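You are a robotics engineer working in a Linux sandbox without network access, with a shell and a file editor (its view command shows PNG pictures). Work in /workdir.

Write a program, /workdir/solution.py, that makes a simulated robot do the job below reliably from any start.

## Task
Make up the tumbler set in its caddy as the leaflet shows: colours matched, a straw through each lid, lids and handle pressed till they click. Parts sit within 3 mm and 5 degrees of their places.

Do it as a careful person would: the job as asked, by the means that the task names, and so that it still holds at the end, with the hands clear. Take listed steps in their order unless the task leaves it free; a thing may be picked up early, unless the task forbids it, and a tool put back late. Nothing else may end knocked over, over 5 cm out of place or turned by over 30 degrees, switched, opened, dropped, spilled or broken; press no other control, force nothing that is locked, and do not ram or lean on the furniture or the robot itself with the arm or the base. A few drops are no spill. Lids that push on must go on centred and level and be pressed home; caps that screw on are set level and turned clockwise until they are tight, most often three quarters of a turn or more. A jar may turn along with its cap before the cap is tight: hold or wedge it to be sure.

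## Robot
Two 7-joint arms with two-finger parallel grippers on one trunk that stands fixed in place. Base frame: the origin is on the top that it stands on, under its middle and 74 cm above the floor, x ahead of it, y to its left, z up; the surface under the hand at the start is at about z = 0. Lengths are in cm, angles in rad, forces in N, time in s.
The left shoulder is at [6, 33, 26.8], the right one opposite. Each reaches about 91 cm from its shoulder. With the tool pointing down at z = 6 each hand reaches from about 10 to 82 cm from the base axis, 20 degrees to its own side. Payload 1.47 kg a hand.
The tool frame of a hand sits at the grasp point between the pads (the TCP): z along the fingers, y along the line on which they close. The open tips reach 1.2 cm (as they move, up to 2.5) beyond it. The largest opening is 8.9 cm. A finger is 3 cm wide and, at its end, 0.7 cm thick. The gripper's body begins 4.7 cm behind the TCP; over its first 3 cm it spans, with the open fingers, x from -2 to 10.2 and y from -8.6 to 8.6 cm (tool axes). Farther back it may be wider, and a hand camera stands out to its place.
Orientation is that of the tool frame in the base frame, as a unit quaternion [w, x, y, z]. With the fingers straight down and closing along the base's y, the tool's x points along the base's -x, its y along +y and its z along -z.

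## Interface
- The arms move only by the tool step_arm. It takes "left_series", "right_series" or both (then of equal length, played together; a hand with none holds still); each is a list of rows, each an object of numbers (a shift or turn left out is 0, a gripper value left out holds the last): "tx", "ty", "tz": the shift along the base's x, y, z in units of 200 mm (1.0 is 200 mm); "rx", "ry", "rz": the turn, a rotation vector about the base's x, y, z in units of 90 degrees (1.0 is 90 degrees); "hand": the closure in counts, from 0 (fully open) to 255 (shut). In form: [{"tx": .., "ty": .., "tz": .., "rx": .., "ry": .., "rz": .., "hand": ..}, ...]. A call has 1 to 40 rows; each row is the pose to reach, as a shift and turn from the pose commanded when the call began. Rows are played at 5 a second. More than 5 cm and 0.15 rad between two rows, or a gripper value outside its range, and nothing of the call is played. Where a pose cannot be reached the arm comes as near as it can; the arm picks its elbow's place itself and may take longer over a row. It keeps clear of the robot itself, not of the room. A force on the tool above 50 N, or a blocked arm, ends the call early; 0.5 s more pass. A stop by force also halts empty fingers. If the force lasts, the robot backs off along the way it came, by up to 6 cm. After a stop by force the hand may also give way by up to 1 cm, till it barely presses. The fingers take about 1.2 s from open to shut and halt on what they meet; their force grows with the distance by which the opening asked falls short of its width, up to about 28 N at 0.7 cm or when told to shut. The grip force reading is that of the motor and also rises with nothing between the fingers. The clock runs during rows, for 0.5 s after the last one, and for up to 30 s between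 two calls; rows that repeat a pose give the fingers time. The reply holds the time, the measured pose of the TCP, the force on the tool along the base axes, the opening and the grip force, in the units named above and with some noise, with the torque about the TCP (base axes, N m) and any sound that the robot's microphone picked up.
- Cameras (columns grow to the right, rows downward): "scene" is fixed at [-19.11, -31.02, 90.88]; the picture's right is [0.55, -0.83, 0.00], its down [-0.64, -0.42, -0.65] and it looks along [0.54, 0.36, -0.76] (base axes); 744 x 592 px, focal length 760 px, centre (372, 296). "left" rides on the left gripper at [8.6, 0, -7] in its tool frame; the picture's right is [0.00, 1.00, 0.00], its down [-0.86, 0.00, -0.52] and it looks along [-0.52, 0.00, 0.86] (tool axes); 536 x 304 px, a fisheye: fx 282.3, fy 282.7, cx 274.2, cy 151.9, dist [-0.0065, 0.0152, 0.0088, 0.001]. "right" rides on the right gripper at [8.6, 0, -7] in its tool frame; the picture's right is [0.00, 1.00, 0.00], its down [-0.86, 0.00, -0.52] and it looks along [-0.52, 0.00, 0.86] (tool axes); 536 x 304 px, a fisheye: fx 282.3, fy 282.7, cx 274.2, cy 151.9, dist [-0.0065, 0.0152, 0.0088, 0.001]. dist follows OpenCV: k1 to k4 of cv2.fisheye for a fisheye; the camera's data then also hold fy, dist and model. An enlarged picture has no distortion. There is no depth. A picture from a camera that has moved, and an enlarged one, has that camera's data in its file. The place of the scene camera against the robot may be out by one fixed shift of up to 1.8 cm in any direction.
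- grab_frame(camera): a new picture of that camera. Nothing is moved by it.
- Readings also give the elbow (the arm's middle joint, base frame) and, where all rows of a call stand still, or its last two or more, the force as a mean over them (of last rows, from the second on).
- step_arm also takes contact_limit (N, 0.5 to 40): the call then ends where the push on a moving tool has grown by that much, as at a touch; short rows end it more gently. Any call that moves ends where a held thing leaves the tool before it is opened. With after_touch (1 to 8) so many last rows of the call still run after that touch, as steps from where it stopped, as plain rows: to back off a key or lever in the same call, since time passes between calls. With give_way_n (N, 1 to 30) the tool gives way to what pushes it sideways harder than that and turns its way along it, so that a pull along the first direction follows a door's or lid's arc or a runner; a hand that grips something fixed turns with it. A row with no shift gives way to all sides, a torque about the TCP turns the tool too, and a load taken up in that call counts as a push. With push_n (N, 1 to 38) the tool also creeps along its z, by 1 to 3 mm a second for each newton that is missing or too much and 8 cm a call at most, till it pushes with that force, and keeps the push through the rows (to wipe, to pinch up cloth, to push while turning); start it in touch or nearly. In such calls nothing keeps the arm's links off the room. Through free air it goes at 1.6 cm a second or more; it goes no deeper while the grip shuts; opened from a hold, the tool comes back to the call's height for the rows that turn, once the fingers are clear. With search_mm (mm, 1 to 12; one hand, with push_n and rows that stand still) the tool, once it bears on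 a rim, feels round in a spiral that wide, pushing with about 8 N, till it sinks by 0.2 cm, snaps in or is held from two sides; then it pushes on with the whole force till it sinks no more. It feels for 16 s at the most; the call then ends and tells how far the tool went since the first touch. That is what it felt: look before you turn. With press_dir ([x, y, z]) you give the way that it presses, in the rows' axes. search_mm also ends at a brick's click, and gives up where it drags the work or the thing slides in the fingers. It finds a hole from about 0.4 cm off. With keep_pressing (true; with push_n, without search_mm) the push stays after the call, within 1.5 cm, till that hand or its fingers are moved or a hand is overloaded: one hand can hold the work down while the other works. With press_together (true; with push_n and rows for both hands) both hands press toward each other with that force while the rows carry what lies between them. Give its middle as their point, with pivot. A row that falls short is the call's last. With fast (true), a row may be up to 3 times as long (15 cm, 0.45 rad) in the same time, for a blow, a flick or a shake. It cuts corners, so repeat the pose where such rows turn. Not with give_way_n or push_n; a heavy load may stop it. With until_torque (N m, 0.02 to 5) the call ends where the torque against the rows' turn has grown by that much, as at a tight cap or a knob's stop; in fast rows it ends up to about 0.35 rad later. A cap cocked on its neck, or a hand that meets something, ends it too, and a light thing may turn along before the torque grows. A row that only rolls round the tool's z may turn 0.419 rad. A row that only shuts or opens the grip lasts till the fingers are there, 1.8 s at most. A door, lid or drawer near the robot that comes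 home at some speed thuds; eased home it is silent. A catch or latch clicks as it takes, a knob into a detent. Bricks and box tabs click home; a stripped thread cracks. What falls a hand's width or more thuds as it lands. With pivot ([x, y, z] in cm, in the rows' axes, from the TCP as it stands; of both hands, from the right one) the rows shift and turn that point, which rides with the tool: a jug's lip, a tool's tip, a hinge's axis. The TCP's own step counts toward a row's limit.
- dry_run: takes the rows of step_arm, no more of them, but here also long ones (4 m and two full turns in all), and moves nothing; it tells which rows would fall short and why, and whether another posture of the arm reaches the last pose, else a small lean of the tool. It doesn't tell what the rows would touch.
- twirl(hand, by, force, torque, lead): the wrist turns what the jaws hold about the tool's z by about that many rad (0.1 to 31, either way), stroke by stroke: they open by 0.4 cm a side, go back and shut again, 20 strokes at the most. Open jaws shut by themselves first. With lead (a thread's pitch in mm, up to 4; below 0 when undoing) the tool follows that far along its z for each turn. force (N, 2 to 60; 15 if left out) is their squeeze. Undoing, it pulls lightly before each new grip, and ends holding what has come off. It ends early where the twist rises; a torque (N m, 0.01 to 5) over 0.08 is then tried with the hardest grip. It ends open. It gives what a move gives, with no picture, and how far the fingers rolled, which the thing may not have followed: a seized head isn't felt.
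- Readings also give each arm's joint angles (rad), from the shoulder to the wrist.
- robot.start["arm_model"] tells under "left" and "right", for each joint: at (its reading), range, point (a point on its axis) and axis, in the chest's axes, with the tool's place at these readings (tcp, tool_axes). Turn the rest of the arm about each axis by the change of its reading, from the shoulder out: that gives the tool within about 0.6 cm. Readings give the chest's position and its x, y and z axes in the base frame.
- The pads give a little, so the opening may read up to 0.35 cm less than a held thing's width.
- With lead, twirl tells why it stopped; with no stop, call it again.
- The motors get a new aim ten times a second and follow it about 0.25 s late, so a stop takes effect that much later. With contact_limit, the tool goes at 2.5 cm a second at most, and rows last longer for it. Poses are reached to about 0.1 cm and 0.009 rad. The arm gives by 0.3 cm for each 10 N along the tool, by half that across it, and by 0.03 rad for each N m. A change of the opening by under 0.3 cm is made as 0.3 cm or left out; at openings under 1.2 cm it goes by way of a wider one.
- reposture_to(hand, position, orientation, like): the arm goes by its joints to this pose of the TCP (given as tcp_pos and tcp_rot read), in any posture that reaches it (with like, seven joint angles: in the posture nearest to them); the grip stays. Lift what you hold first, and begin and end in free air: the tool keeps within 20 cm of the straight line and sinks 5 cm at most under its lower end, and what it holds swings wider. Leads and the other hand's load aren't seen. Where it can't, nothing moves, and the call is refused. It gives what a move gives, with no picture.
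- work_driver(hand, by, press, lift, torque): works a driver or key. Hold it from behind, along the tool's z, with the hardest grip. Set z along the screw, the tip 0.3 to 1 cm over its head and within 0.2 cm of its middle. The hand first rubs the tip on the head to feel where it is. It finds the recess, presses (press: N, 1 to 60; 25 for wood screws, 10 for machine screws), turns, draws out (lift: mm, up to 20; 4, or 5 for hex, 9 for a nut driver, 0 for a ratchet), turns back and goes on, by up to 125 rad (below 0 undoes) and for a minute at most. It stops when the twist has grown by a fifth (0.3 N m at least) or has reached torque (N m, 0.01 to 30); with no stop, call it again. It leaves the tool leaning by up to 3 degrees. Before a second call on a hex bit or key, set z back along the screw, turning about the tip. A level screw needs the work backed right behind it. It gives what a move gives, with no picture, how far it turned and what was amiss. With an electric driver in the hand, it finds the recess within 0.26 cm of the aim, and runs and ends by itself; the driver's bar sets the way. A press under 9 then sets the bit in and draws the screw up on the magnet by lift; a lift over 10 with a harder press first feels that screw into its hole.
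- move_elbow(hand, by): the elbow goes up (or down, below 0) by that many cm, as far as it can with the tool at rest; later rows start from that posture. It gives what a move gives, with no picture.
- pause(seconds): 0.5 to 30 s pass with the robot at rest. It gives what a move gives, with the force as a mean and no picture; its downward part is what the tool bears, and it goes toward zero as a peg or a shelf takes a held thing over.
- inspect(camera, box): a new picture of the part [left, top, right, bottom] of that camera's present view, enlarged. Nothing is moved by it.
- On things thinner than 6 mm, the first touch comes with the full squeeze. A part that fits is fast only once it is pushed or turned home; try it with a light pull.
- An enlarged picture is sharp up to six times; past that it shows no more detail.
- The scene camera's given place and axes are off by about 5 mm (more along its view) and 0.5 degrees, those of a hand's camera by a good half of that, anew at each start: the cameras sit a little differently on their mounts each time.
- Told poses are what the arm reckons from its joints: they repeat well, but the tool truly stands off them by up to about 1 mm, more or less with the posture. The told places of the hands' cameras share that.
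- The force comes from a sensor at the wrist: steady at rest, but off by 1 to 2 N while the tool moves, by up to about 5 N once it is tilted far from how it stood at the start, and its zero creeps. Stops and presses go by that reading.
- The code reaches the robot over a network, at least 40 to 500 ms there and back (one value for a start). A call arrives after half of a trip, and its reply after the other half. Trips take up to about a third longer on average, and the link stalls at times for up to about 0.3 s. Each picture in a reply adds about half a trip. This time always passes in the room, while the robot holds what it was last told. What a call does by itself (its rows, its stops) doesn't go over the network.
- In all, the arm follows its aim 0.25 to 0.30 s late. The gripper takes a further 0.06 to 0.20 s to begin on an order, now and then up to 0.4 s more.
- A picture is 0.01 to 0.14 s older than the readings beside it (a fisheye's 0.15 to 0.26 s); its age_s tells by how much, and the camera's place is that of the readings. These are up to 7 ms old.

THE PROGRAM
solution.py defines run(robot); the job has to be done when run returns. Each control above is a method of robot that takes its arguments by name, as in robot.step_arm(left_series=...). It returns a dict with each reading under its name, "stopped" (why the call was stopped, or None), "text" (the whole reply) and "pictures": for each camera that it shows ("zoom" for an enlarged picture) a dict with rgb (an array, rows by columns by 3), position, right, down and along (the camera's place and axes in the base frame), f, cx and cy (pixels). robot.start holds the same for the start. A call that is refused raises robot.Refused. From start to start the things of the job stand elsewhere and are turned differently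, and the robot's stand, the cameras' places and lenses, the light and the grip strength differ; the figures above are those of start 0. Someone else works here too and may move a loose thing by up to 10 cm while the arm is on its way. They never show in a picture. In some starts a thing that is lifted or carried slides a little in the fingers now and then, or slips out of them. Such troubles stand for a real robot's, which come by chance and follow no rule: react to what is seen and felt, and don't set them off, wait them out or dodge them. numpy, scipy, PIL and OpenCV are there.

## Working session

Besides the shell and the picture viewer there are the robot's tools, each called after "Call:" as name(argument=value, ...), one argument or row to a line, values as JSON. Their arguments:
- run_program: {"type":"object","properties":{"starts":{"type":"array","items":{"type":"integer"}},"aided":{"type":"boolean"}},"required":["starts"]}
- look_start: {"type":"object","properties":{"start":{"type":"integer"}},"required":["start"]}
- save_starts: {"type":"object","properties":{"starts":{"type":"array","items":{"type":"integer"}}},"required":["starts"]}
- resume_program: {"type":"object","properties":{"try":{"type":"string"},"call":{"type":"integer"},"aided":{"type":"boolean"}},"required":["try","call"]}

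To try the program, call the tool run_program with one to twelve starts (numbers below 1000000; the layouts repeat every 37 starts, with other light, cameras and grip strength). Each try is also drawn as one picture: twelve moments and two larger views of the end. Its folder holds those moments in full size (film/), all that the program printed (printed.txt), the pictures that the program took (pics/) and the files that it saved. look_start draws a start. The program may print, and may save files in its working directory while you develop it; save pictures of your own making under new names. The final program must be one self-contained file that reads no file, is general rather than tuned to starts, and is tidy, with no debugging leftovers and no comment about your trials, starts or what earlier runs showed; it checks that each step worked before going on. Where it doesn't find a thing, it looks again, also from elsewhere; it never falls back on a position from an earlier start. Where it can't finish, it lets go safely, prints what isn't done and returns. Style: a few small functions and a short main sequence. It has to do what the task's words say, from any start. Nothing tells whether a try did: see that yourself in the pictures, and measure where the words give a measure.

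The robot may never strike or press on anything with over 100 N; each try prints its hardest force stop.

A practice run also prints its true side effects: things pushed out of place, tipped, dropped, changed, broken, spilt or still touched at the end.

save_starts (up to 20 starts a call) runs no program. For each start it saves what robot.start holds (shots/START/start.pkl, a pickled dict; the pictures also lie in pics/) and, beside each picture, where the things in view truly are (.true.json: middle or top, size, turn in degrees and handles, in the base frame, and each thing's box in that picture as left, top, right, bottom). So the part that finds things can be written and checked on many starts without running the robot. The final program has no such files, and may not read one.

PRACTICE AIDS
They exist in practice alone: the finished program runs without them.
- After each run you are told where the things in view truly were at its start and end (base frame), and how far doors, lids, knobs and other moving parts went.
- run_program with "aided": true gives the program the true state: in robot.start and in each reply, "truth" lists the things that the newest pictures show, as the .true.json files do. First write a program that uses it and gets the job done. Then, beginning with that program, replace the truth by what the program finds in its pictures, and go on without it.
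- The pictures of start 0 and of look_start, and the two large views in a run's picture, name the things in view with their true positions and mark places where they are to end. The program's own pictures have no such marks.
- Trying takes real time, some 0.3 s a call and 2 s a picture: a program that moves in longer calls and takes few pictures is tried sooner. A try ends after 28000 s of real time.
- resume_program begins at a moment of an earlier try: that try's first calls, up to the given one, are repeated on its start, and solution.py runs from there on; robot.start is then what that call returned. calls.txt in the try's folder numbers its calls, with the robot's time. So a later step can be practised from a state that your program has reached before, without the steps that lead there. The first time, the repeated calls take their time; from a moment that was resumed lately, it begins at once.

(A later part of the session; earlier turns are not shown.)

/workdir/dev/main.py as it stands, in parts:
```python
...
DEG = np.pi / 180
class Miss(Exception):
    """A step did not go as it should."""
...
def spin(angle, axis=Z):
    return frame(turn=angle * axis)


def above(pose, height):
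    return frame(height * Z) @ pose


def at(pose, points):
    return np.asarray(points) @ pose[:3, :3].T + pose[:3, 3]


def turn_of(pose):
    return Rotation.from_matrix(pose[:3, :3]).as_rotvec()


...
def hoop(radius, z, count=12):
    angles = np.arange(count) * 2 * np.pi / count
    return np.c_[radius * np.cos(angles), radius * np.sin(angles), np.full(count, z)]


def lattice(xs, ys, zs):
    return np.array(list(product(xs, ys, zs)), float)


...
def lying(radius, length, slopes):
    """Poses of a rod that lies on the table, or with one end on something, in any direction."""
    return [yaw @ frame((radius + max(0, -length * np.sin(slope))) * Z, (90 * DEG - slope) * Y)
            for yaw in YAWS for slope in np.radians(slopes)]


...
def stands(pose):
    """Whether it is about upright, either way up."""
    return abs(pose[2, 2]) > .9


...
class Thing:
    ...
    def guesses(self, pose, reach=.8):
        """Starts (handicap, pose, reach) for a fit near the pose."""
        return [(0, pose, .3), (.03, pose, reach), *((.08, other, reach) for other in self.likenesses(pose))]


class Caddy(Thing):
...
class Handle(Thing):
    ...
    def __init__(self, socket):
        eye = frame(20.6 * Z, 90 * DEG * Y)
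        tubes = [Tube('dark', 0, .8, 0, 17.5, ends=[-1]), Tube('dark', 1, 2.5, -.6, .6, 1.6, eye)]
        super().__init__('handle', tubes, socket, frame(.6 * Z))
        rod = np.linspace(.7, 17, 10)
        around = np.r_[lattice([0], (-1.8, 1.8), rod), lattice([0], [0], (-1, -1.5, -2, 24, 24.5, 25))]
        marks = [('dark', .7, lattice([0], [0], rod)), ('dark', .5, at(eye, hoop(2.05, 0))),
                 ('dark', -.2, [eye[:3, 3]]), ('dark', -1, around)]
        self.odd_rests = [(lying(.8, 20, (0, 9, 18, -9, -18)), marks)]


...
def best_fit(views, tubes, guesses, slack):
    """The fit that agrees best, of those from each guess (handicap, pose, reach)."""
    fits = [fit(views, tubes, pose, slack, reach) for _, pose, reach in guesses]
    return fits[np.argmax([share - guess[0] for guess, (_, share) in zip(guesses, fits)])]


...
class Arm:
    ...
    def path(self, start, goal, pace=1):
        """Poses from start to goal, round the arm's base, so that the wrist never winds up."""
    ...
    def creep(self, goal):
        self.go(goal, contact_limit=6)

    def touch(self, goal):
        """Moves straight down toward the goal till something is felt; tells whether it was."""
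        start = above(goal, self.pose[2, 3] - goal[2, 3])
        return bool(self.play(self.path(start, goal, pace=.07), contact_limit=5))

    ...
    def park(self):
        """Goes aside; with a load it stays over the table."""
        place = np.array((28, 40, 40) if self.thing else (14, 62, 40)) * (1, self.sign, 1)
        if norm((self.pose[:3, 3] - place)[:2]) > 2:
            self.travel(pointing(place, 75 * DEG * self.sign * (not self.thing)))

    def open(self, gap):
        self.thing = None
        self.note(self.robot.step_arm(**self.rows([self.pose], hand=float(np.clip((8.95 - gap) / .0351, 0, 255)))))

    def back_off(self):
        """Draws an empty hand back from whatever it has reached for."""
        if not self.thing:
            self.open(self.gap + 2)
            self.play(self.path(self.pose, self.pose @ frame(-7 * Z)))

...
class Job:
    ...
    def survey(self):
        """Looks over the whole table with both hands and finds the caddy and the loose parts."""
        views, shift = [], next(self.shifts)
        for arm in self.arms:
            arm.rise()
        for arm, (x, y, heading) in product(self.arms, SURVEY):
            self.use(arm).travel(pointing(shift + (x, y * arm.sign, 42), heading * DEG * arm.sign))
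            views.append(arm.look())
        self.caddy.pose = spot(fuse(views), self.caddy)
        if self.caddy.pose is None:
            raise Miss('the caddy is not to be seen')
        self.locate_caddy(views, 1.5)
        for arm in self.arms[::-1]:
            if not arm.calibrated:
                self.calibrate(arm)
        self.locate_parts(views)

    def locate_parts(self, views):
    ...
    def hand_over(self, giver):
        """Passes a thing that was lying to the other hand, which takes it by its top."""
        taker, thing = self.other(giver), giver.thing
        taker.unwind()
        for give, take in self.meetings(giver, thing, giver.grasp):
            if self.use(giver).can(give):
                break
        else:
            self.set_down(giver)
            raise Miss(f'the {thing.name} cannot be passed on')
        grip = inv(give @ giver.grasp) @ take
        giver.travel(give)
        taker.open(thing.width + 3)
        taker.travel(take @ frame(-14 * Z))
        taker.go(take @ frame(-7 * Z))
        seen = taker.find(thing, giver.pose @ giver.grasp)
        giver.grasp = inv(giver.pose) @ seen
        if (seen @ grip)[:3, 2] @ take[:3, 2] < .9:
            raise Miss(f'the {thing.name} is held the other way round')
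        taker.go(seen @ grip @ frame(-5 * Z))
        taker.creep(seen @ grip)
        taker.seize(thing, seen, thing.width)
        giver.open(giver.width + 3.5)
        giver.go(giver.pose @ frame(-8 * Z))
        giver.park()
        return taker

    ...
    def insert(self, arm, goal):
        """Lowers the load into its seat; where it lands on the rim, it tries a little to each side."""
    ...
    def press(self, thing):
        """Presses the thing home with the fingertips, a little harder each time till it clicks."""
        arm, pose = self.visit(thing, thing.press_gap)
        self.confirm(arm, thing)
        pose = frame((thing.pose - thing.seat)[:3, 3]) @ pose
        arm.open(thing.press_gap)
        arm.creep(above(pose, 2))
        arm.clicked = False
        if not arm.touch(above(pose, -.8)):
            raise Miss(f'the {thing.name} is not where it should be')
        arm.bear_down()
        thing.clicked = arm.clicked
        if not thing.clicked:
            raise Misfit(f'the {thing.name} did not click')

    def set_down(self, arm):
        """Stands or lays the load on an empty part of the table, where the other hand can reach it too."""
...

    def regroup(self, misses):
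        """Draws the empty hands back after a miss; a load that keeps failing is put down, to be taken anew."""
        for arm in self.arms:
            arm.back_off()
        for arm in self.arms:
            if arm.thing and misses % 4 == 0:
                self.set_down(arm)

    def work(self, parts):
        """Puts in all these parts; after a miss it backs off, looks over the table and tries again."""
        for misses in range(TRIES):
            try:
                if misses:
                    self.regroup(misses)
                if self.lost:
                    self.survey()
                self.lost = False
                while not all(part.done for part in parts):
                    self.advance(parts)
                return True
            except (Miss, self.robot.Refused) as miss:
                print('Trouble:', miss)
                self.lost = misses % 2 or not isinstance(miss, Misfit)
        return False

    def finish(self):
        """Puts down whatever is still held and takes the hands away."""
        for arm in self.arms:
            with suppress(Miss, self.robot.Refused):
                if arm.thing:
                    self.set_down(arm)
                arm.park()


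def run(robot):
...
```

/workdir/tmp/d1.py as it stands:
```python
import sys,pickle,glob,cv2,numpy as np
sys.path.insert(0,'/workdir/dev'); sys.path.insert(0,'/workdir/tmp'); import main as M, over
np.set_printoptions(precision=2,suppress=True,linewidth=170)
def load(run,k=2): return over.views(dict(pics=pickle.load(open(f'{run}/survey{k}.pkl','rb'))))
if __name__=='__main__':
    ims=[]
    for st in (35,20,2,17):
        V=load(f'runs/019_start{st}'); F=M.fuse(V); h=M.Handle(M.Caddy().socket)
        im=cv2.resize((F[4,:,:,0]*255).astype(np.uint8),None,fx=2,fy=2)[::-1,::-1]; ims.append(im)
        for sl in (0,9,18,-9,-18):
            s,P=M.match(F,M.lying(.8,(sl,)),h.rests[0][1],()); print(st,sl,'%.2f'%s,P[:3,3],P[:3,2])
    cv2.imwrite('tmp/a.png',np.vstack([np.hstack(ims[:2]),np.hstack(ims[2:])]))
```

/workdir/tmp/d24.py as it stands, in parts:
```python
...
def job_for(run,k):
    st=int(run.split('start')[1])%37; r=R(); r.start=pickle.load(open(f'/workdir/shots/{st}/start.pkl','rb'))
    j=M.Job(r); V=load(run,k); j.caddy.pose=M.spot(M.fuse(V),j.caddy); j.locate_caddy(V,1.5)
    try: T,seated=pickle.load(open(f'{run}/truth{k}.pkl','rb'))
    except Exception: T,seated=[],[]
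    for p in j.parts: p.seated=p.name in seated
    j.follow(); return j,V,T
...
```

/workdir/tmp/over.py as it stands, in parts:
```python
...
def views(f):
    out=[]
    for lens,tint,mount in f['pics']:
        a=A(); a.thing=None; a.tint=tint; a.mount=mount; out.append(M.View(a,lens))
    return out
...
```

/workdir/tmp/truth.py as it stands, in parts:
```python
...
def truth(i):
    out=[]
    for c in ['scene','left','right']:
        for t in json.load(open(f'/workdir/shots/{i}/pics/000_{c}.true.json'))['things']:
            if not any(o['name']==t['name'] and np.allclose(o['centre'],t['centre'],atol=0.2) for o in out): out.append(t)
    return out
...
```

View /workdir/tmp/a.png

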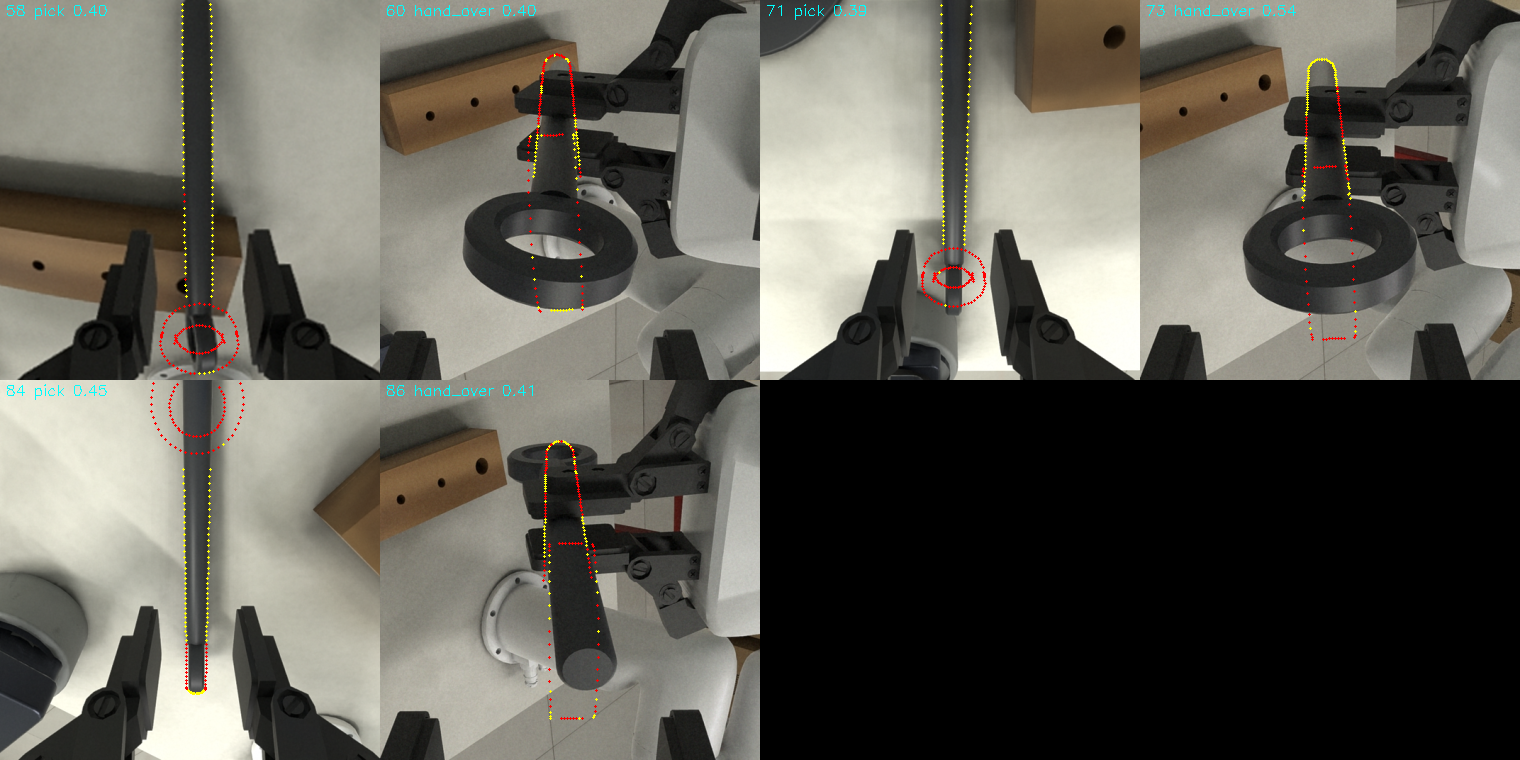

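```bash
cd /workdir && cat tmp/truth.py tmp/d24.py; python - <<'E'
import sys; sys.path.insert(0,'tmp')
from truth import truth
import os
for i in sorted(int(d) for d in os.listdir('shots')):
    for t in truth(i):
        if 'handle' in t['name']: print(i,t['centre'],t['yaw'],t['tilt'],t.get('size'),end=' | ')
    print()
E
```

```text
import json, pickle, numpy as np
def truth(i):
    out=[]
    for c in ['scene','left','right']:
        for t in json.load(open(f'/workdir/shots/{i}/pics/000_{c}.true.json'))['things']:
            if not any(o['name']==t['name'] and np.allclose(o['centre'],t['centre'],atol=0.2) for o in out): out.append(t)
    return out
if __name__=='__main__':
  for i in range(37):
    T=truth(i); d=pickle.load(open(f'/workdir/shots/{i}/start.pkl','rb'))
    g=lambda n:[t for t in T if t['name']==n]
    f=lambda ts:' '.join('(%.0f,%.0f)'%tuple(t['centre'][:2]) for t in ts)
    fy=lambda ts:' '.join('(%.0f,%.0f,y%d,t%d)'%(*t['centre'][:2],t['yaw'],t['tilt']) for t in ts)
    print(i,'cad',fy(g('tumbler caddy')),'tum',f(g('straw tumbler')),'lid',f(g('straw lid')),'h',fy(g('caddy handle')),'blk',fy(g('straw block')),'leaf',fy(g('tumbler leaflet')), 'z',g('tumbler caddy')[0]['foot_top_z'][0])
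import sys,glob,time,numpy as np,pickle
sys.path.insert(0,'/workdir/dev'); sys.path.insert(0,'/workdir/tmp'); import main as M
from d1 import load
from multiprocessing import Pool
np.set_printoptions(precision=1,suppress=True,linewidth=170)
class R: pass
def job_for(run,k):
    st=int(run.split('start')[1])%37; r=R(); r.start=pickle.load(open(f'/workdir/shots/{st}/start.pkl','rb'))
    j=M.Job(r); V=load(run,k); j.caddy.pose=M.spot(M.fuse(V),j.caddy); j.locate_caddy(V,1.5)
    try: T,seated=pickle.load(open(f'{run}/truth{k}.pkl','rb'))
    except Exception: T,seated=[],[]
    for p in j.parts: p.seated=p.name in seated
    j.follow(); return j,V,T
def one(a):
    j,V,T=job_for(*a); log=[]; b0=M.best_fit; m0=M.match; last=[0]
    def m(*x): r=m0(*x); last[0]=r[0]; return r
    def b(v,t,g,s):
        P,q=b0(v,t,g,s)
        if t[0].radius>2: log.append('%.2f/%.2f@%s%.0f'%(last[0],q,str(M.at(P,(6.25 if t[0].radius<2.6 else 1.1)*M.Z)).replace(' ','_'),np.degrees(np.arccos(P[2,2]))))
        return P,q
    M.best_fit=b; M.match=m; t0=time.time(); j.locate_parts(V); M.best_fit=b0; M.match=m0
    odd=[(t['name'][-3:],t['centre'],t['tilt']) for t in T or [] if abs(t['tilt'])>5 and t['name'][-3:] in('lid','ler') and t['centre'][2]<20]
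    return '%s %d t%.0f %s\n     %s'%(a[0][5:],a[1],time.time()-t0,odd,' '.join(log))
if __name__=='__main__':
    L=[('runs/'+a.split(':')[0],int(a.split(':')[1])) for a in sys.argv[1:]]
    print('\n'.join(Pool(4).map(one,L)))
0 [39.2, -22.0, 0.8] -176.0 90 [5.0, 1.6, 23.1] | 
1 [33.8, -26.3, 4.3] 149.0 72 [5.0, 1.6, 23.1] | 
2 [37.5, -36.4, 0.8] -27.0 90 [5.0, 1.6, 23.1] | 
3 [21.2, -15.9, 0.8] 129.0 90 [5.0, 1.6, 23.1] | 
4 [39.8, -33.6, 0.8] -20.0 90 [5.0, 1.6, 23.1] | 
5 [22.9, -14.8, 0.8] -39.0 90 [5.0, 1.6, 23.1] | 
6 [43.3, -17.7, 0.8] -16.0 90 [5.0, 1.6, 23.1] | 
7 [16.4, -6.9, 0.8] -132.0 90 [5.0, 1.6, 23.1] | 
8 [28.1, -10.2, 0.8] 1.0 90 [5.0, 1.6, 23.1] | 
9 [37.1, -26.1, 0.8] 177.0 90 [5.0, 1.6, 23.1] | 
10 [10.3, -11.7, 0.8] 89.0 90 [5.0, 1.6, 23.1] | 
11 [36.3, -31.2, 0.8] 118.0 90 [5.0, 1.6, 23.1] | 
12 [42.1, -22.8, 0.8] -166.0 90 [5.0, 1.6, 23.1] | 
13 [14.2, -7.1, 0.8] -13.0 90 [5.0, 1.6, 23.1] | 
14 [42.9, -29.2, 0.8] 114.0 90 [5.0, 1.6, 23.1] | 
15 [34.2, 2.7, 0.8] -58.0 90 [5.0, 1.6, 23.1] | 
16 [44.2, -25.2, 0.8] -44.0 90 [5.0, 1.6, 23.1] | 
17 [35.1, -24.0, 0.8] 8.0 90 [5.0, 1.6, 23.1] | 
18 [31.2, -29.8, 0.8] -3.0 90 [5.0, 1.6, 23.1] | 
19 [43.8, -22.0, 0.8] -176.0 90 [5.0, 1.6, 23.1] | 
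20 [42.1, -7.6, 1.0] -168.0 89 [5.0, 1.6, 23.1] | 
21 [32.9, 3.0, 0.8] -97.0 90 [5.0, 1.6, 23.1] | 
22 [18.8, -14.5, 0.8] 26.0 90 [5.0, 1.6, 23.1] | 
23 [37.0, -31.6, 0.8] 11.0 90 [5.0, 1.6, 23.1] | 
24 [25.2, -34.0, 0.8] -33.0 90 [5.0, 1.6, 23.1] | 
25 [13.2, -12.0, 0.8] -159.0 90 [5.0, 1.6, 23.1] | 
26 [13.7, -12.7, 0.8] 158.0 90 [5.0, 1.6, 23.1] | 
27 [30.4, -25.8, 0.8] -175.0 90 [5.0, 1.6, 23.1] | 
28 [37.5, -4.2, 0.8] 54.0 90 [5.0, 1.6, 23.1] | 
29 [43.2, -28.7, 0.8] 15.0 90 [5.0, 1.6, 23.1] | 
30 [15.8, -13.8, 0.8] -112.0 90 [5.0, 1.6, 23.1] | 
31 [45.3, -0.8, 0.8] -15.0 90 [5.0, 1.6, 23.1] | 
32 [45.6, -17.1, 0.8] -51.0 90 [5.0, 1.6, 23.1] | 
33 [44.5, -13.6, 0.8] 168.0 90 [5.0, 1.6, 23.1] | 
34 [25.9, -25.4, 0.8] 118.0 90 [5.0, 1.6, 23.1] | 
35 [36.4, -12.9, 1.1] 63.0 92 [5.0, 1.6, 23.1] | 
36 [33.5, -37.1, 0.8] 77.0 90 [5.0, 1.6, 23.1] | 
```

Call:
save_starts(
  starts=[38,75,112,149,186,223,260,297,334,371,408,445],
)

```text
shots/38: start.pkl, pics/000_scene.true.json, pics/000_right.true.json, pics/000_left.true.json
shots/75: start.pkl, pics/000_scene.true.json, pics/000_right.true.json, pics/000_left.true.json
shots/112: start.pkl, pics/000_scene.true.json, pics/000_right.true.json, pics/000_left.true.json
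shots/149: start.pkl, pics/000_scene.true.json, pics/000_right.true.json, pics/000_left.true.json
shots/186: start.pkl, pics/000_scene.true.json, pics/000_right.true.json, pics/000_left.true.json
shots/223: start.pkl, pics/000_scene.true.json, pics/000_right.true.json, pics/000_left.true.json
shots/260: start.pkl, pics/000_scene.true.json, pics/000_right.true.json, pics/000_left.true.json
shots/297: start.pkl, pics/000_scene.true.json, pics/000_right.true.json, pics/000_left.true.json
shots/334: start.pkl, pics/000_scene.true.json, pics/000_right.true.json, pics/000_left.true.json
shots/371: start.pkl, pics/000_scene.true.json, pics/000_right.true.json, pics/000_left.true.json
shots/408: start.pkl, pics/000_scene.true.json, pics/000_right.true.json, pics/000_left.true.json
shots/445: start.pkl, pics/000_scene.true.json, pics/000_right.true.json, pics/000_left.true.json
```

```bash
cd /workdir && python - <<'E'
import sys; sys.path.insert(0,'tmp')
from truth import truth
import os
for i in [1,38,75,112,149,186,223,260,297,334,371,408,445]:
    for t in truth(i):
        if 'handle' in t['name']: print(i,t['centre'],t['yaw'],t['tilt'],end=' | ')
    print()
E
ls -d runs/*_start1 runs/*_start38 2>/dev/null; for r in runs/*_start1; do echo $r; grep -n -A14 "pick handle" $r/log.txt 2>/dev/null | cut -c1-150 | head -16; done 2>/dev/null | tail -60; cat tmp/d1.py | head -30; cat tmp/over.py
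```

```text
1 [33.8, -26.3, 4.3] 149.0 72 | 
38 [33.8, -26.3, 4.3] 149.0 72 | 
75 [33.9, -26.3, 4.3] 149.0 72 | 
112 [33.8, -26.3, 4.3] 149.0 72 | 
149 [33.8, -26.3, 4.3] 149.0 72 | 
186 [33.8, -26.3, 4.3] 149.0 72 | 
223 [33.8, -26.3, 4.3] 149.0 72 | 
260 [33.9, -26.3, 4.3] 149.0 72 | 
297 [33.9, -26.3, 4.3] 149.0 72 | 
334 [33.8, -26.3, 4.3] 149.0 72 | 
371 [33.8, -26.3, 4.3] 149.0 72 | 
408 [33.9, -26.3, 4.3] 149.0 72 | 
445 [33.9, -26.3, 4.3] 149.0 72 | 
runs/003_start1
runs/006_start1
runs/009_start1
runs/012_start1
runs/013_start1
runs/016_start1
runs/037_start1
runs/003_start1
runs/006_start1
runs/009_start1
runs/012_start1
11:  54   116 pick handle
12-  61   144   fit#5 pick q0.59 d[ 0.03 -0.23  0.02] t[ 0.1  0.3 -0.8] -> [ 44.42 -23.52   0.29]
13-  63   151     seize right None [ 35.28 -26.1    4.43] roll 1 tilt [-0.43  0.28  0.  ] gap 1.57 F [ 0.2  0.3 -0.2]
14-  66   155   fit#6 regard q0.73 d[ 0.01  0.12 -0.09] t[-0.1  0.3  0.2] -> [ 35.22 -25.66  29.02]
15-  66   155 hand_over right
16-  73   172   fit#7 hand_over q0.46 d[-0.2   0.12 -0.01] t[ 0.   0.3 -3.8] -> [33.24 -9.55 28.96]
17-  75   178     seize left None [33.05  3.15 46.69] roll -62 tilt [ 12.83 -33.46   0.  ] gap 1.19 F [-1.4  0.1  0.5]
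18-  79   187   fit#8 regard q0.64 d[-0.06 -0.    0.04] t[-0.   0.2 -0. ] -> [33.02  2.64 45.73]
19-  79   187 place left
20-  82   190   fit#9 locate_caddy q0.89 d[ 0.   -0.04  0.  ] t[ 0.  0. -0.] -> [34.51  8.02  0.  ]
21-  83   190   fit#10 place q1.00 d[-0.    0.01  0.  ] t[ 0.  0. -0.] -> [34.51  8.02  0.  ]
22-  84   190   fit#11 regard q0.49 d[0.04 0.   0.07] t[ 0.4 -4.6 -0. ] -> [34.76  9.41 40.87]
23-  87   202     touch left True [34.59  8.01 26.5 ] roll -58 tilt [-0.4  -4.18 -0.  ] gap 1.15 F [-0.4 -0.1  0.6]
24-Trouble: the handle did not go into its place
25-  88   204 survey
runs/013_start1
11:  54   116 pick handle
12-  61   143   fit#5 pick q0.76 d[ 0.07 -0.14  0.13] t[ 0.   0.1 -1.3] -> [ 44.38 -23.57   0.48]
13-  63   150     seize right None [ 35.17 -26.14   4.57] roll 0 tilt [ 0.13  0.1  -0.  ] gap 1.57 F [-0.1  0.1  0. ]
14-  65   154 hand_over right
15-  72   170   fit#6 hand_over q0.52 d[-0.03  0.18 -0.06] t[ 0.2 -0.  -7.2] -> [32.91 -9.3  28.7 ]
16-  74   177     seize left None [33.06  3.44 46.42] roll -65 tilt [ 13.57 -33.48   0.  ] gap 1.19 F [-0.3 -0.6  0.4]
17-  77   185 place left
18-  80   188   fit#7 locate_caddy q0.88 d[ 0.04 -0.02  0.  ] t[ 0.  0. -0.] -> [34.53  8.03  0.  ]
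19-  81   188   fit#8 place q1.00 d[-0.01  0.01  0.  ] t[0. 0. 0.] -> [34.52  8.04  0.  ]
20-  82   188   fit#9 regard q0.75 d[-0.02  0.    0.08] t[0.  0.2 0. ] -> [34.69  9.64 41.76]
21-  82   188     held handle truth-est [ 0.03 -0.04  0.11] tilt 0 est nan
22-  86   205     touch left True [34.55  7.89 22.56] roll -57 tilt [-0.1   0.24 -0.  ] gap 1.19 F [-0.3 -0.2  1.2]
23-  89   208   fit#10 confirm q0.68 d[0.   0.08 0.  ] t[0. 0. 0.] -> [34.53  8.12  0.6 ]
24-  89   208 press handle
25-  93   214   fit#11 confirm q0.72 d[ 0.03 -0.05  0.  ] t[0. 0. 0.] -> [34.55  7.99  0.6 ]
runs/016_start1
124: 337   728 pick handle
125- 343   742   fit#47 pick q0.73 d[-0.1  -0.14  0.15] t[-0.   0.2  4.1] -> [ 44.32 -23.5    0.38]
126- 345   750     seize right None [ 35.19 -25.99   4.62] roll 0 tilt [0.25 0.2  0.  ] gap 1.57 F [ 0.5 -0.2  0.4]
127- 347   753 hand_over right
128- 352   768     click at [32.98 12.03 57.72] F [ 0.1 -0.2  0.5]
129- 354   769   fit#48 hand_over q0.51 d[-0.39  0.02  0.  ] t[-0.4  1.4  6.7] -> [33.34 -9.02 28.75]
130- 356   775     seize left None [32.87  3.65 46.54] roll -46 tilt [  3.61 -35.65   0.  ] gap 1.19 F [0.4 0.8 0.4]
131- 359   784 place left
132- 361   787     click at [35.09  9.43 42.85] F [ 0.2 -0.4  0.5]
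133- 362   787   fit#49 locate_caddy q0.41 d[ 0.   -0.12  0.  ] t[ 0.   0.  -0.1] -> [34.61  7.89  0.  ]
134- 363   787   fit#50 place q0.91 d[0.02 0.02 0.  ] t[ 0.  0. -0.] -> [34.63  7.91  0.  ]
135- 364   787   fit#51 regard q0.90 d[0.01 0.04 0.21] t[-0.2  1.1 -0. ] -> [34.99  9.46 41.62]
136- 364   787     held handle truth-est [ 0.06 -0.09  0.08] tilt 1 est 0.8
137- 368   804     touch left True [34.68  7.84 22.75] roll -58 tilt [-0.25  1.12 -0.  ] gap 1.19 F [-0.3  0.3  1.1]
138- 371   807   fit#52 confirm q0.68 d[-0.06  0.07  0.  ] t[ 0.  0. -0.] -> [34.59  7.98  0.6 ]
runs/037_start1
import sys,pickle,glob,cv2,numpy as np
sys.path.insert(0,'/workdir/dev'); sys.path.insert(0,'/workdir/tmp'); import main as M, over
np.set_printoptions(precision=2,suppress=True,linewidth=170)
def load(run,k=2): return over.views(dict(pics=pickle.load(open(f'{run}/survey{k}.pkl','rb'))))
if __name__=='__main__':
    ims=[]
    for st in (35,20,2,17):
        V=load(f'runs/019_start{st}'); F=M.fuse(V); h=M.Handle(M.Caddy().socket)
        im=cv2.resize((F[4,:,:,0]*255).astype(np.uint8),None,fx=2,fy=2)[::-1,::-1]; ims.append(im)
        for sl in (0,9,18,-9,-18):
            s,P=M.match(F,M.lying(.8,(sl,)),h.rests[0][1],()); print(st,sl,'%.2f'%s,P[:3,3],P[:3,2])
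    cv2.imwrite('tmp/a.png',np.vstack([np.hstack(ims[:2]),np.hstack(ims[2:])]))
import sys,pickle,cv2,numpy as np
sys.path.insert(0,'/workdir/dev'); import main as M
class A: pass
def views(f):
    out=[]
    for lens,tint,mount in f['pics']:
        a=A(); a.thing=None; a.tint=tint; a.mount=mount; out.append(M.View(a,lens))
    return out
def draw(f,P=None,size=400,tubes=None):
    P=f['out'] if P is None else P; ims=[]
    for v in views(f):
        im=v.lens['rgb'][...,::-1].copy(); k=size/im.shape[0]; im=cv2.resize(im,None,fx=k,fy=k,interpolation=cv2.INTER_AREA if k<1 else cv2.INTER_CUBIC)
        for t in tubes or f['tubes']:
            p,o,off,c=M.edges(v,M.Tube(*t),P,.2)
            for u,good in zip(M.pixels(v.lens,v.pose,p),(c>.5)&(abs(off)<.08)): cv2.circle(im,(int((u[0]+.5)*k),int((u[1]+.5)*k)),1,(0,255,255) if good else (0,0,255),-1)
        if im.shape[1]>size: x=(im.shape[1]-size)//2; im=im[:,x:x+size].copy()
        cv2.putText(im,'%d %s %.2f'%(f['n'],f['who'],f['q']),(5,15),0,.5,(255,255,0),1); ims.append(im)
    return ims
def sheet(ims,w=4):
    while len(ims)%w: ims.append(ims[0]*0)
    cv2.imwrite('/workdir/tmp/a.png',np.vstack([np.hstack(ims[i:i+w]) for i in range(0,len(ims),w)]))
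if __name__=='__main__':
    F=pickle.load(open(sys.argv[1]+'/fits.pkl','rb')); want=[int(a) for a in sys.argv[2:]]
    ims=[im for f in F if not want or f['n'] in want for im in draw(f,size=400 if want else 250)]
    sheet(ims,4 if want else 7)
```

```bash
cd /workdir && python - <<'E'
p='dev/main.py'; s=open(p).read()
def rep(a,b):
    global s
    assert s.count(a)==1,(s.count(a),a); s=s.replace(a,b)
rep('''        rod = np.linspace(.7, 17, 10)
        around = np.r_[lattice([0], (-1.8, 1.8), rod), lattice([0], [0], (-1, -1.5, -2, 24, 24.5, 25))]
        marks = [('dark', .7, lattice([0], [0], rod)), ('dark', .5, at(eye, hoop(2.05, 0))),
                 ('dark', -.2, [eye[:3, 3]]), ('dark', -1, around)]
        self.odd_rests = [(lying(.8, 20, (0, 9, 18, -9, -18)), marks)]
''','''        rod, beyond = np.linspace(.7, 17, 10), lattice([0], [0], (-1, -1.5, -2, 24, 24.5, 25))
        body = [('dark', .7, lattice([0], [0], rod)), ('dark', .5, at(eye, hoop(2.05, 0)))]
        flat = [('dark', -.2, [eye[:3, 3]]), ('dark', -1, np.r_[lattice([0], (-1.8, 1.8), rod), beyond])]
        on_edge = [('dark', -.3, lattice([0], [3], range(4))),
                   ('dark', -1, np.r_[lattice((-1.8, 1.8), [0], rod * 1.3), beyond])]
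        self.odd_rests = [(lying(.8, 20, (0, 9, 18, -9, -18)), body + flat),
                          ([pose @ spin(90 * DEG) for pose in lying(.8, 20, (5, 12, 19))], body + on_edge)]

    def likenesses(self, pose):
        return [] if stands(pose) else [pose @ spin(roll * DEG) for roll in (-60, -30, 30, 60, 90)]
''')
rep('''        if (seen @ grip)[:3, 2] @ take[:3, 2] < .9:
            raise Miss(f'the {thing.name} is held the other way round')
''','''        if norm(turn_of(inv(take) @ seen @ grip)) > 25 * DEG:
            raise Miss(f'the {thing.name} lies in the fingers another way round')
''')
rep('''                arm.creep(above(pose, 2))
                arm.touch(above(pose, -1))
''','''                arm.creep(above(pose, 4))
                arm.touch(above(pose, -1))
''')
rep('''        for arm in self.arms:
            with suppress(Miss, self.robot.Refused):
                if arm.thing:
                    self.set_down(arm)
                arm.park()
''','''        with suppress(Miss, self.robot.Refused):
            self.regroup(unload=True)
        for arm in self.arms:
            with suppress(Miss, self.robot.Refused):
                arm.park()
''')
rep('''    def regroup(self, misses):
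        """Draws the empty hands back after a miss; a load that keeps failing is put down, to be taken anew."""
        for arm in self.arms:
            arm.back_off()
        for arm in self.arms:
            if arm.thing and misses % 4 == 0:
                self.set_down(arm)
''','''    def regroup(self, unload):
        """Draws the empty hands back and, if asked to, puts down what the others hold."""
        for arm in self.arms:
            arm.back_off()
        for arm in self.arms:
            if arm.thing and unload:
                self.set_down(arm)
''')
rep('''                    self.regroup(misses)
''','''                    self.regroup(unload=misses % 4 == 0)    # a load that keeps failing is taken anew
''')
open(p,'w').write(s)
E
cat > tmp/d30.py <<'E'
import sys,glob,time,numpy as np,pickle
sys.path.insert(0,'/workdir/dev'); sys.path.insert(0,'/workdir/tmp'); import main as M
from d24 import job_for
from multiprocessing import Pool
np.set_printoptions(precision=1,suppress=True,linewidth=170)
def one(a):
    try: j,V,T=job_for(*a)
    except Exception as e: return '%s %s %r'%(*a,e)
    log=[]; b0=M.best_fit; m0=M.match; last=[0]
    def m(*x): r=m0(*x); last[0]=r[0]; return r
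    def b(v,t,g,s):
        P,q=b0(v,t,g,s)
        if t[0].radius==.8: log.append('%.2f/%.2f@%s,r%.0f'%(last[0],q,str(M.at(P,11.55*M.Z)).replace(' ','_'),np.degrees(np.arctan2(abs(P[2,1]),abs(P[2,0])))))
        return P,q
    M.best_fit=b; M.match=m; t0=time.time()
    j.parts=[j.handle,j.handle][:1]+[j.handle]; j.parts=[j.handle]
    j.locate_parts(V); M.best_fit=b0; M.match=m0
    P=j.handle.pose; t=[t for t in T or [] if 'handle' in t['name'] and t['centre'][2]<20]
    res='None' if P is None else '%s ax%s roll%.0f'%(M.at(P,11.55*M.Z),P[:3,2],np.degrees(np.arctan2(abs(P[2,1]),abs(P[2,0]))))
    tr='' if not t else '%s y%.0f t%d'%(t[0]['centre'],t[0]['yaw'],t[0]['tilt'])
    return '%s %d t%.0f %s | %s'%(a[0][5:],a[1],time.time()-t0,res,tr)+('\n     '+' '.join(log) if VERB else '')
VERB='-v' in sys.argv
if __name__=='__main__':
    L=[('runs/'+a.split(':')[0],int(a.split(':')[1])) for a in sys.argv[1:] if a!='-v']
    print('\n'.join(Pool(4).map(one,L)))
E
ls runs/040_start75/*.pkl | wc -l; python tmp/d30.py -v 040_start75:1 040_start75:5 040_start75:9 016_start1:1 037_start1:1 040_start94:1 040_start37:1 040_start79:1
```

```text
19
040_start75 1 t15 [ 33.9 -26.1   4.2] ax[-0.9 -0.2  0.3] roll81 | [33.9, -26.3, 4.3] y149 t72
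     0.81/0.40@[_33.9_-26.1___4.2],r81 0.49/0.04@[_32.__-20.4___1.1],r0 0.47/0.21@[53.5__5.8__2._],r0 0.87/0.40@[_33.9_-26.1___4.2],r81 0.57/0.33@[_33.6_-27.____2.6],r62 0.50/0.23@[53.___6.1__1.4],r90
040_start75 5 t17 [17.9 -4.6  1.6] ax[-1.   0.   0.1] roll89 | [17.9, -4.7, 1.7] y179 t85
     0.65/0.20@[14.5_-4.6__2.3],r0 0.64/0.45@[17.9_-4.6__1.6],r89 0.48/0.17@[53.9__5.6__3.1],r0 0.92/0.45@[17.9_-4.6__1.6],r89 0.71/0.30@[16.2_-4.5__1.8],r87 0.62/0.25@[11.7_-4.5__2._],r89
040_start75 9 t19 [15.1 -5.   1.8] ax[-0.7 -0.7  0.1] roll90 | [15.1, -5.1, 1.7] y-134 t85
     0.67/0.45@[15.2_-4.9__1.7],r88 0.51/0.45@[18.5_-1.5__1.2],r87 0.48/0.36@[20.1__0.1__1.2],r86 0.98/0.62@[15.1_-5.___1.8],r90 0.69/0.45@[18.8_-1.2__1.2],r87 0.52/0.36@[21.5__1.6__1._],r87
runs/016_start1 1 FileNotFoundError(2, 'No such file or directory')
037_start1 1 t19 [ 33.9 -26.2   4.2] ax[-0.9 -0.2  0.3] roll68 | [33.8, -26.3, 4.3] y149 t72
     0.80/0.42@[_33.9_-26.2___4.2],r68 0.45/0.23@[54.___5.5__2.5],r0 0.44/0.04@[_31.__-16.3___2._],r0 0.83/0.40@[_33.9_-26.2___4.2],r84 0.55/0.29@[_33.6_-26.9___2.8],r63 0.47/0.07@[_31.3_-17.1___2.1],r90
040_start94 1 t12 [42.  -7.5 -0.1] ax[-0.2  1.  -0.1] roll60 | [42.1, -7.6, 1.0] y-168 t89
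     0.78/0.48@[42.__-7.5_-0.1],r60 0.51/0.19@[43.1_-2.8__2.3],r88 0.47/0.30@[41.9_-6.5__1.6],r61 0.69/0.44@[42.1_-7.5__1._],r90 0.56/0.20@[41.7_-6.7__2.7],r86 0.50/0.28@[54.9_-1.7__1.8],r90
040_start37 1 t14 [ 39.2 -21.9   0.5] ax[-0.1  1.   0. ] roll0 | [39.2, -22.0, 0.8] y-176 t90
     1.05/0.43@[_39.2_-21.9___0.5],r0 0.52/0.07@[_30.2_-19.7___0.2],r0 0.46/0.28@[46.2_-8.9__3.7],r1 0.81/0.45@[_39.2_-21.9___0.6],r30 0.53/0.08@[_28.9_-17.4___1.4],r89 0.50/0.27@[52.7__7.1__1.9],r89
040_start79 1 t12 [ 22.8 -14.9   0.4] ax[-0.6 -0.8 -0. ] roll0 | [22.9, -14.8, 0.8] y-39 t90
     0.91/0.45@[_22.8_-14.9___0.4],r0 0.41/0.27@[_50.7_-15.8___2.1],r60 0.40/0.19@[_49.2_-13.9___1.5],r31 0.83/0.39@[_22.8_-14.9___0.3],r90 0.48/0.10@[_16.9_-23.2___0.7],r90 0.44/0.12@[_39.2_-18.____5.3],r90
```

```bash
cd /workdir && cat > tmp/d31.py <<'E'
import sys,glob,time,numpy as np,pickle
sys.path.insert(0,'/workdir/dev'); sys.path.insert(0,'/workdir/tmp'); import main as M, over
from multiprocessing import Pool
np.set_printoptions(precision=2,suppress=True,linewidth=170)
H=M.Handle(M.Caddy().socket)
def roll(A,B):
    d=M.inv(A)@B; return (np.degrees(np.arctan2(d[1,0],d[0,0]))+90)%180-90
def one(a):
    run,who=a; out=[]
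    try: F=pickle.load(open(run+'/fits.pkl','rb'))
    except Exception: return []
    F=[f for f in F if f['who']==who and f['tubes'][0][2]==.8 and isinstance(f['pose'],list)]
    if who=='pick': F=F[:1]
    for f in F[:2]:
        V=over.views(f); P=f['pose'][0][1]; r=[]
        qs=[M.fit(V,H.tubes,P@M.spin(k*M.DEG),H.slack,.8)[1] for k in (0,30,60,90,120,150)]
        for k in (0,45,90):
            Q,q=M.best_fit(V,H.tubes,H.guesses(P@M.spin(k*M.DEG)),H.slack); r.append('%4.0f/%.2f'%(roll(P,Q),q))
        out.append('%s #%d old %3.0f/%.2f new %s  %s'%(run[5:],f['n'],roll(P,f['out']),f['q'],' '.join(r),np.array(qs)))
    return out
if __name__=='__main__':
    runs=sorted(sum((glob.glob('runs/%s*'%p) for p in sys.argv[2:]),[]))
    print('\n'.join(sum(Pool(4).map(one,[(r,sys.argv[1]) for r in runs]),[])))
E
python tmp/d31.py hand_over 016_start1 013_start1 039 040; echo; python tmp/d31.py pick 016_start1 013_start1 039 040
```

```text
013_start1 #6 old  -7/0.52 new   -2/0.49   46/0.39   -4/0.40  [0.4  0.23 0.24 0.21 0.23 0.23]
016_start1 #48 old   7/0.51 new    0/0.54    8/0.46    2/0.46  [0.46 0.32 0.32 0.25 0.34 0.41]
039_start37 #77 old   1/0.74 new    1/0.74    3/0.72    1/0.73  [0.73 0.49 0.46 0.48 0.49 0.45]
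039_start39 #57 old   0/0.84 new    0/0.84   -2/0.81    0/0.79  [0.79 0.49 0.51 0.43 0.54 0.52]
039_start46 #73 old  -0/0.66 new   -0/0.66   -5/0.54   -0/0.65  [0.65 0.38 0.39 0.32 0.46 0.37]
039_start49 #69 old  -1/0.78 new   -1/0.78   -4/0.73   -1/0.80  [0.8  0.58 0.54 0.46 0.53 0.54]
039_start52 #61 old   2/0.77 new    2/0.77    6/0.70    2/0.76  [0.76 0.57 0.52 0.42 0.52 0.55]
039_start56 #57 old   3/0.69 new    3/0.69    5/0.72    3/0.69  [0.69 0.48 0.44 0.39 0.45 0.48]
039_start58 #57 old   1/0.65 new    1/0.65   46/0.51    1/0.65  [0.65 0.46 0.45 0.37 0.47 0.41]
039_start59 #74 old   3/0.70 new    3/0.70    6/0.64    3/0.71  [0.71 0.49 0.54 0.51 0.46 0.47]
039_start66 #70 old  -0/0.70 new   -0/0.70   44/0.62   -0/0.70  [0.7  0.56 0.58 0.35 0.49 0.5 ]
039_start67 #66 old   0/0.79 new    0/0.79    2/0.76    0/0.79  [0.79 0.49 0.53 0.57 0.6  0.52]
039_start70 #76 old  -0/0.85 new   -0/0.85   -2/0.83   -0/0.86  [0.86 0.59 0.55 0.48 0.55 0.55]
039_start73 #57 old   3/0.76 new    3/0.76   45/0.62    2/0.76  [0.76 0.49 0.53 0.46 0.55 0.48]
040_start37 #70 old   2/0.71 new    2/0.71    4/0.71    2/0.71  [0.71 0.47 0.47 0.42 0.48 0.49]
040_start39 #66 old   0/0.79 new    0/0.79   -3/0.70    0/0.79  [0.79 0.51 0.58 0.55 0.44 0.48]
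040_start75 #60 old   3/0.40 new   89/0.66   75/0.63   89/0.66  [0.4  0.38 0.53 0.66 0.47 0.4 ]
040_start75 #62 old   1/0.46 new   86/0.55   76/0.60   86/0.55  [0.36 0.42 0.52 0.55 0.44 0.45]
040_start79 #66 old   1/0.65 new    1/0.65    4/0.68    1/0.66  [0.66 0.48 0.58 0.51 0.52 0.52]
040_start82 #59 old   3/0.63 new    3/0.63   45/0.48    2/0.63  [0.63 0.46 0.51 0.41 0.48 0.47]
040_start88 #56 old   3/0.83 new    3/0.83    4/0.81    3/0.83  [0.83 0.55 0.51 0.44 0.5  0.54]
040_start94 #60 old   1/0.70 new    1/0.70   45/0.60    1/0.69  [0.69 0.53 0.59 0.38 0.48 0.46]
040_start98 #59 old   1/0.72 new    1/0.72   -3/0.69    2/0.74  [0.74 0.51 0.53 0.48 0.55 0.55]

013_start1 #5 old  -1/0.76 new   -1/0.75   -4/0.66   -1/0.76  [0.76 0.51 0.41 0.38 0.39 0.58]
016_start1 #47 old   4/0.73 new    4/0.73    8/0.66    4/0.73  [0.73 0.55 0.41 0.39 0.39 0.44]
039_start37 #75 old  -0/0.84 new   -0/0.84   13/0.80   -0/0.84  [0.84 0.59 0.57 0.64 0.59 0.71]
039_start39 #55 old  -1/0.62 new   -1/0.62   73/0.53   -0/0.56  [0.56 0.34 0.37 0.49 0.37 0.45]
039_start46 #71 old   0/0.88 new    0/0.88   13/0.82    0/0.88  [0.88 0.61 0.59 0.63 0.6  0.7 ]
039_start49 #67 old  -0/0.70 new   -0/0.70   44/0.69   88/0.67  [0.7  0.59 0.69 0.7  0.62 0.6 ]
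039_start52 #54 old   3/0.74 new    3/0.74   10/0.73    3/0.74  [0.74 0.56 0.61 0.55 0.61 0.59]
039_start56 #55 old  -1/0.82 new   -1/0.82   13/0.77   -1/0.82  [0.82 0.57 0.53 0.63 0.54 0.64]
039_start58 #55 old   0/0.73 new    0/0.73   73/0.63    0/0.73  [0.73 0.56 0.65 0.58 0.63 0.57]
039_start59 #66 old   0/0.71 new    0/0.71   46/0.62   84/0.67  [0.71 0.44 0.63 0.67 0.63 0.5 ]
039_start66 #68 old  -0/0.87 new   -0/0.87   45/0.87   90/0.87  [0.87 0.87 0.87 0.87 0.87 0.87]
039_start67 #64 old   1/0.75 new    1/0.75   44/0.71    1/0.75  [0.75 0.6  0.66 0.68 0.66 0.58]
039_start70 #74 old   0/1.00 new    0/1.00   45/1.00  -90/1.00  [1. 1. 1. 1. 1. 1.]
039_start73 #55 old  -1/0.92 new   -1/0.92  -14/0.88   -1/0.92  [0.92 0.59 0.76 0.76 0.43 0.5 ]
040_start37 #68 old  -0/0.88 new   -0/0.88   13/0.83   -0/0.88  [0.88 0.63 0.58 0.61 0.6  0.72]
040_start39 #64 old  -1/0.57 new   -1/0.57   75/0.55  -87/0.53  [0.46 0.45 0.51 0.53 0.49 0.5 ]
040_start75 #58 old   0/0.40 new   77/0.63   80/0.78   83/0.75  [0.4  0.36 0.63 0.6  0.55 0.44]
040_start79 #64 old   1/0.75 new    1/0.75   45/0.60    1/0.75  [0.75 0.57 0.63 0.67 0.65 0.56]
040_start82 #57 old   1/0.78 new    1/0.78   10/0.66    1/0.78  [0.78 0.55 0.62 0.57 0.61 0.56]
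040_start88 #54 old  -0/1.00 new   -0/1.00   45/1.00  -90/1.00  [1. 1. 1. 1. 1. 1.]
040_start94 #58 old   0/0.88 new    0/0.88   45/0.80    0/0.88  [0.88 0.8  0.81 0.76 0.8  0.8 ]
040_start98 #57 old   3/0.62 new    3/0.62   43/0.60    3/0.63  [0.63 0.58 0.54 0.56 0.57 0.46]
```

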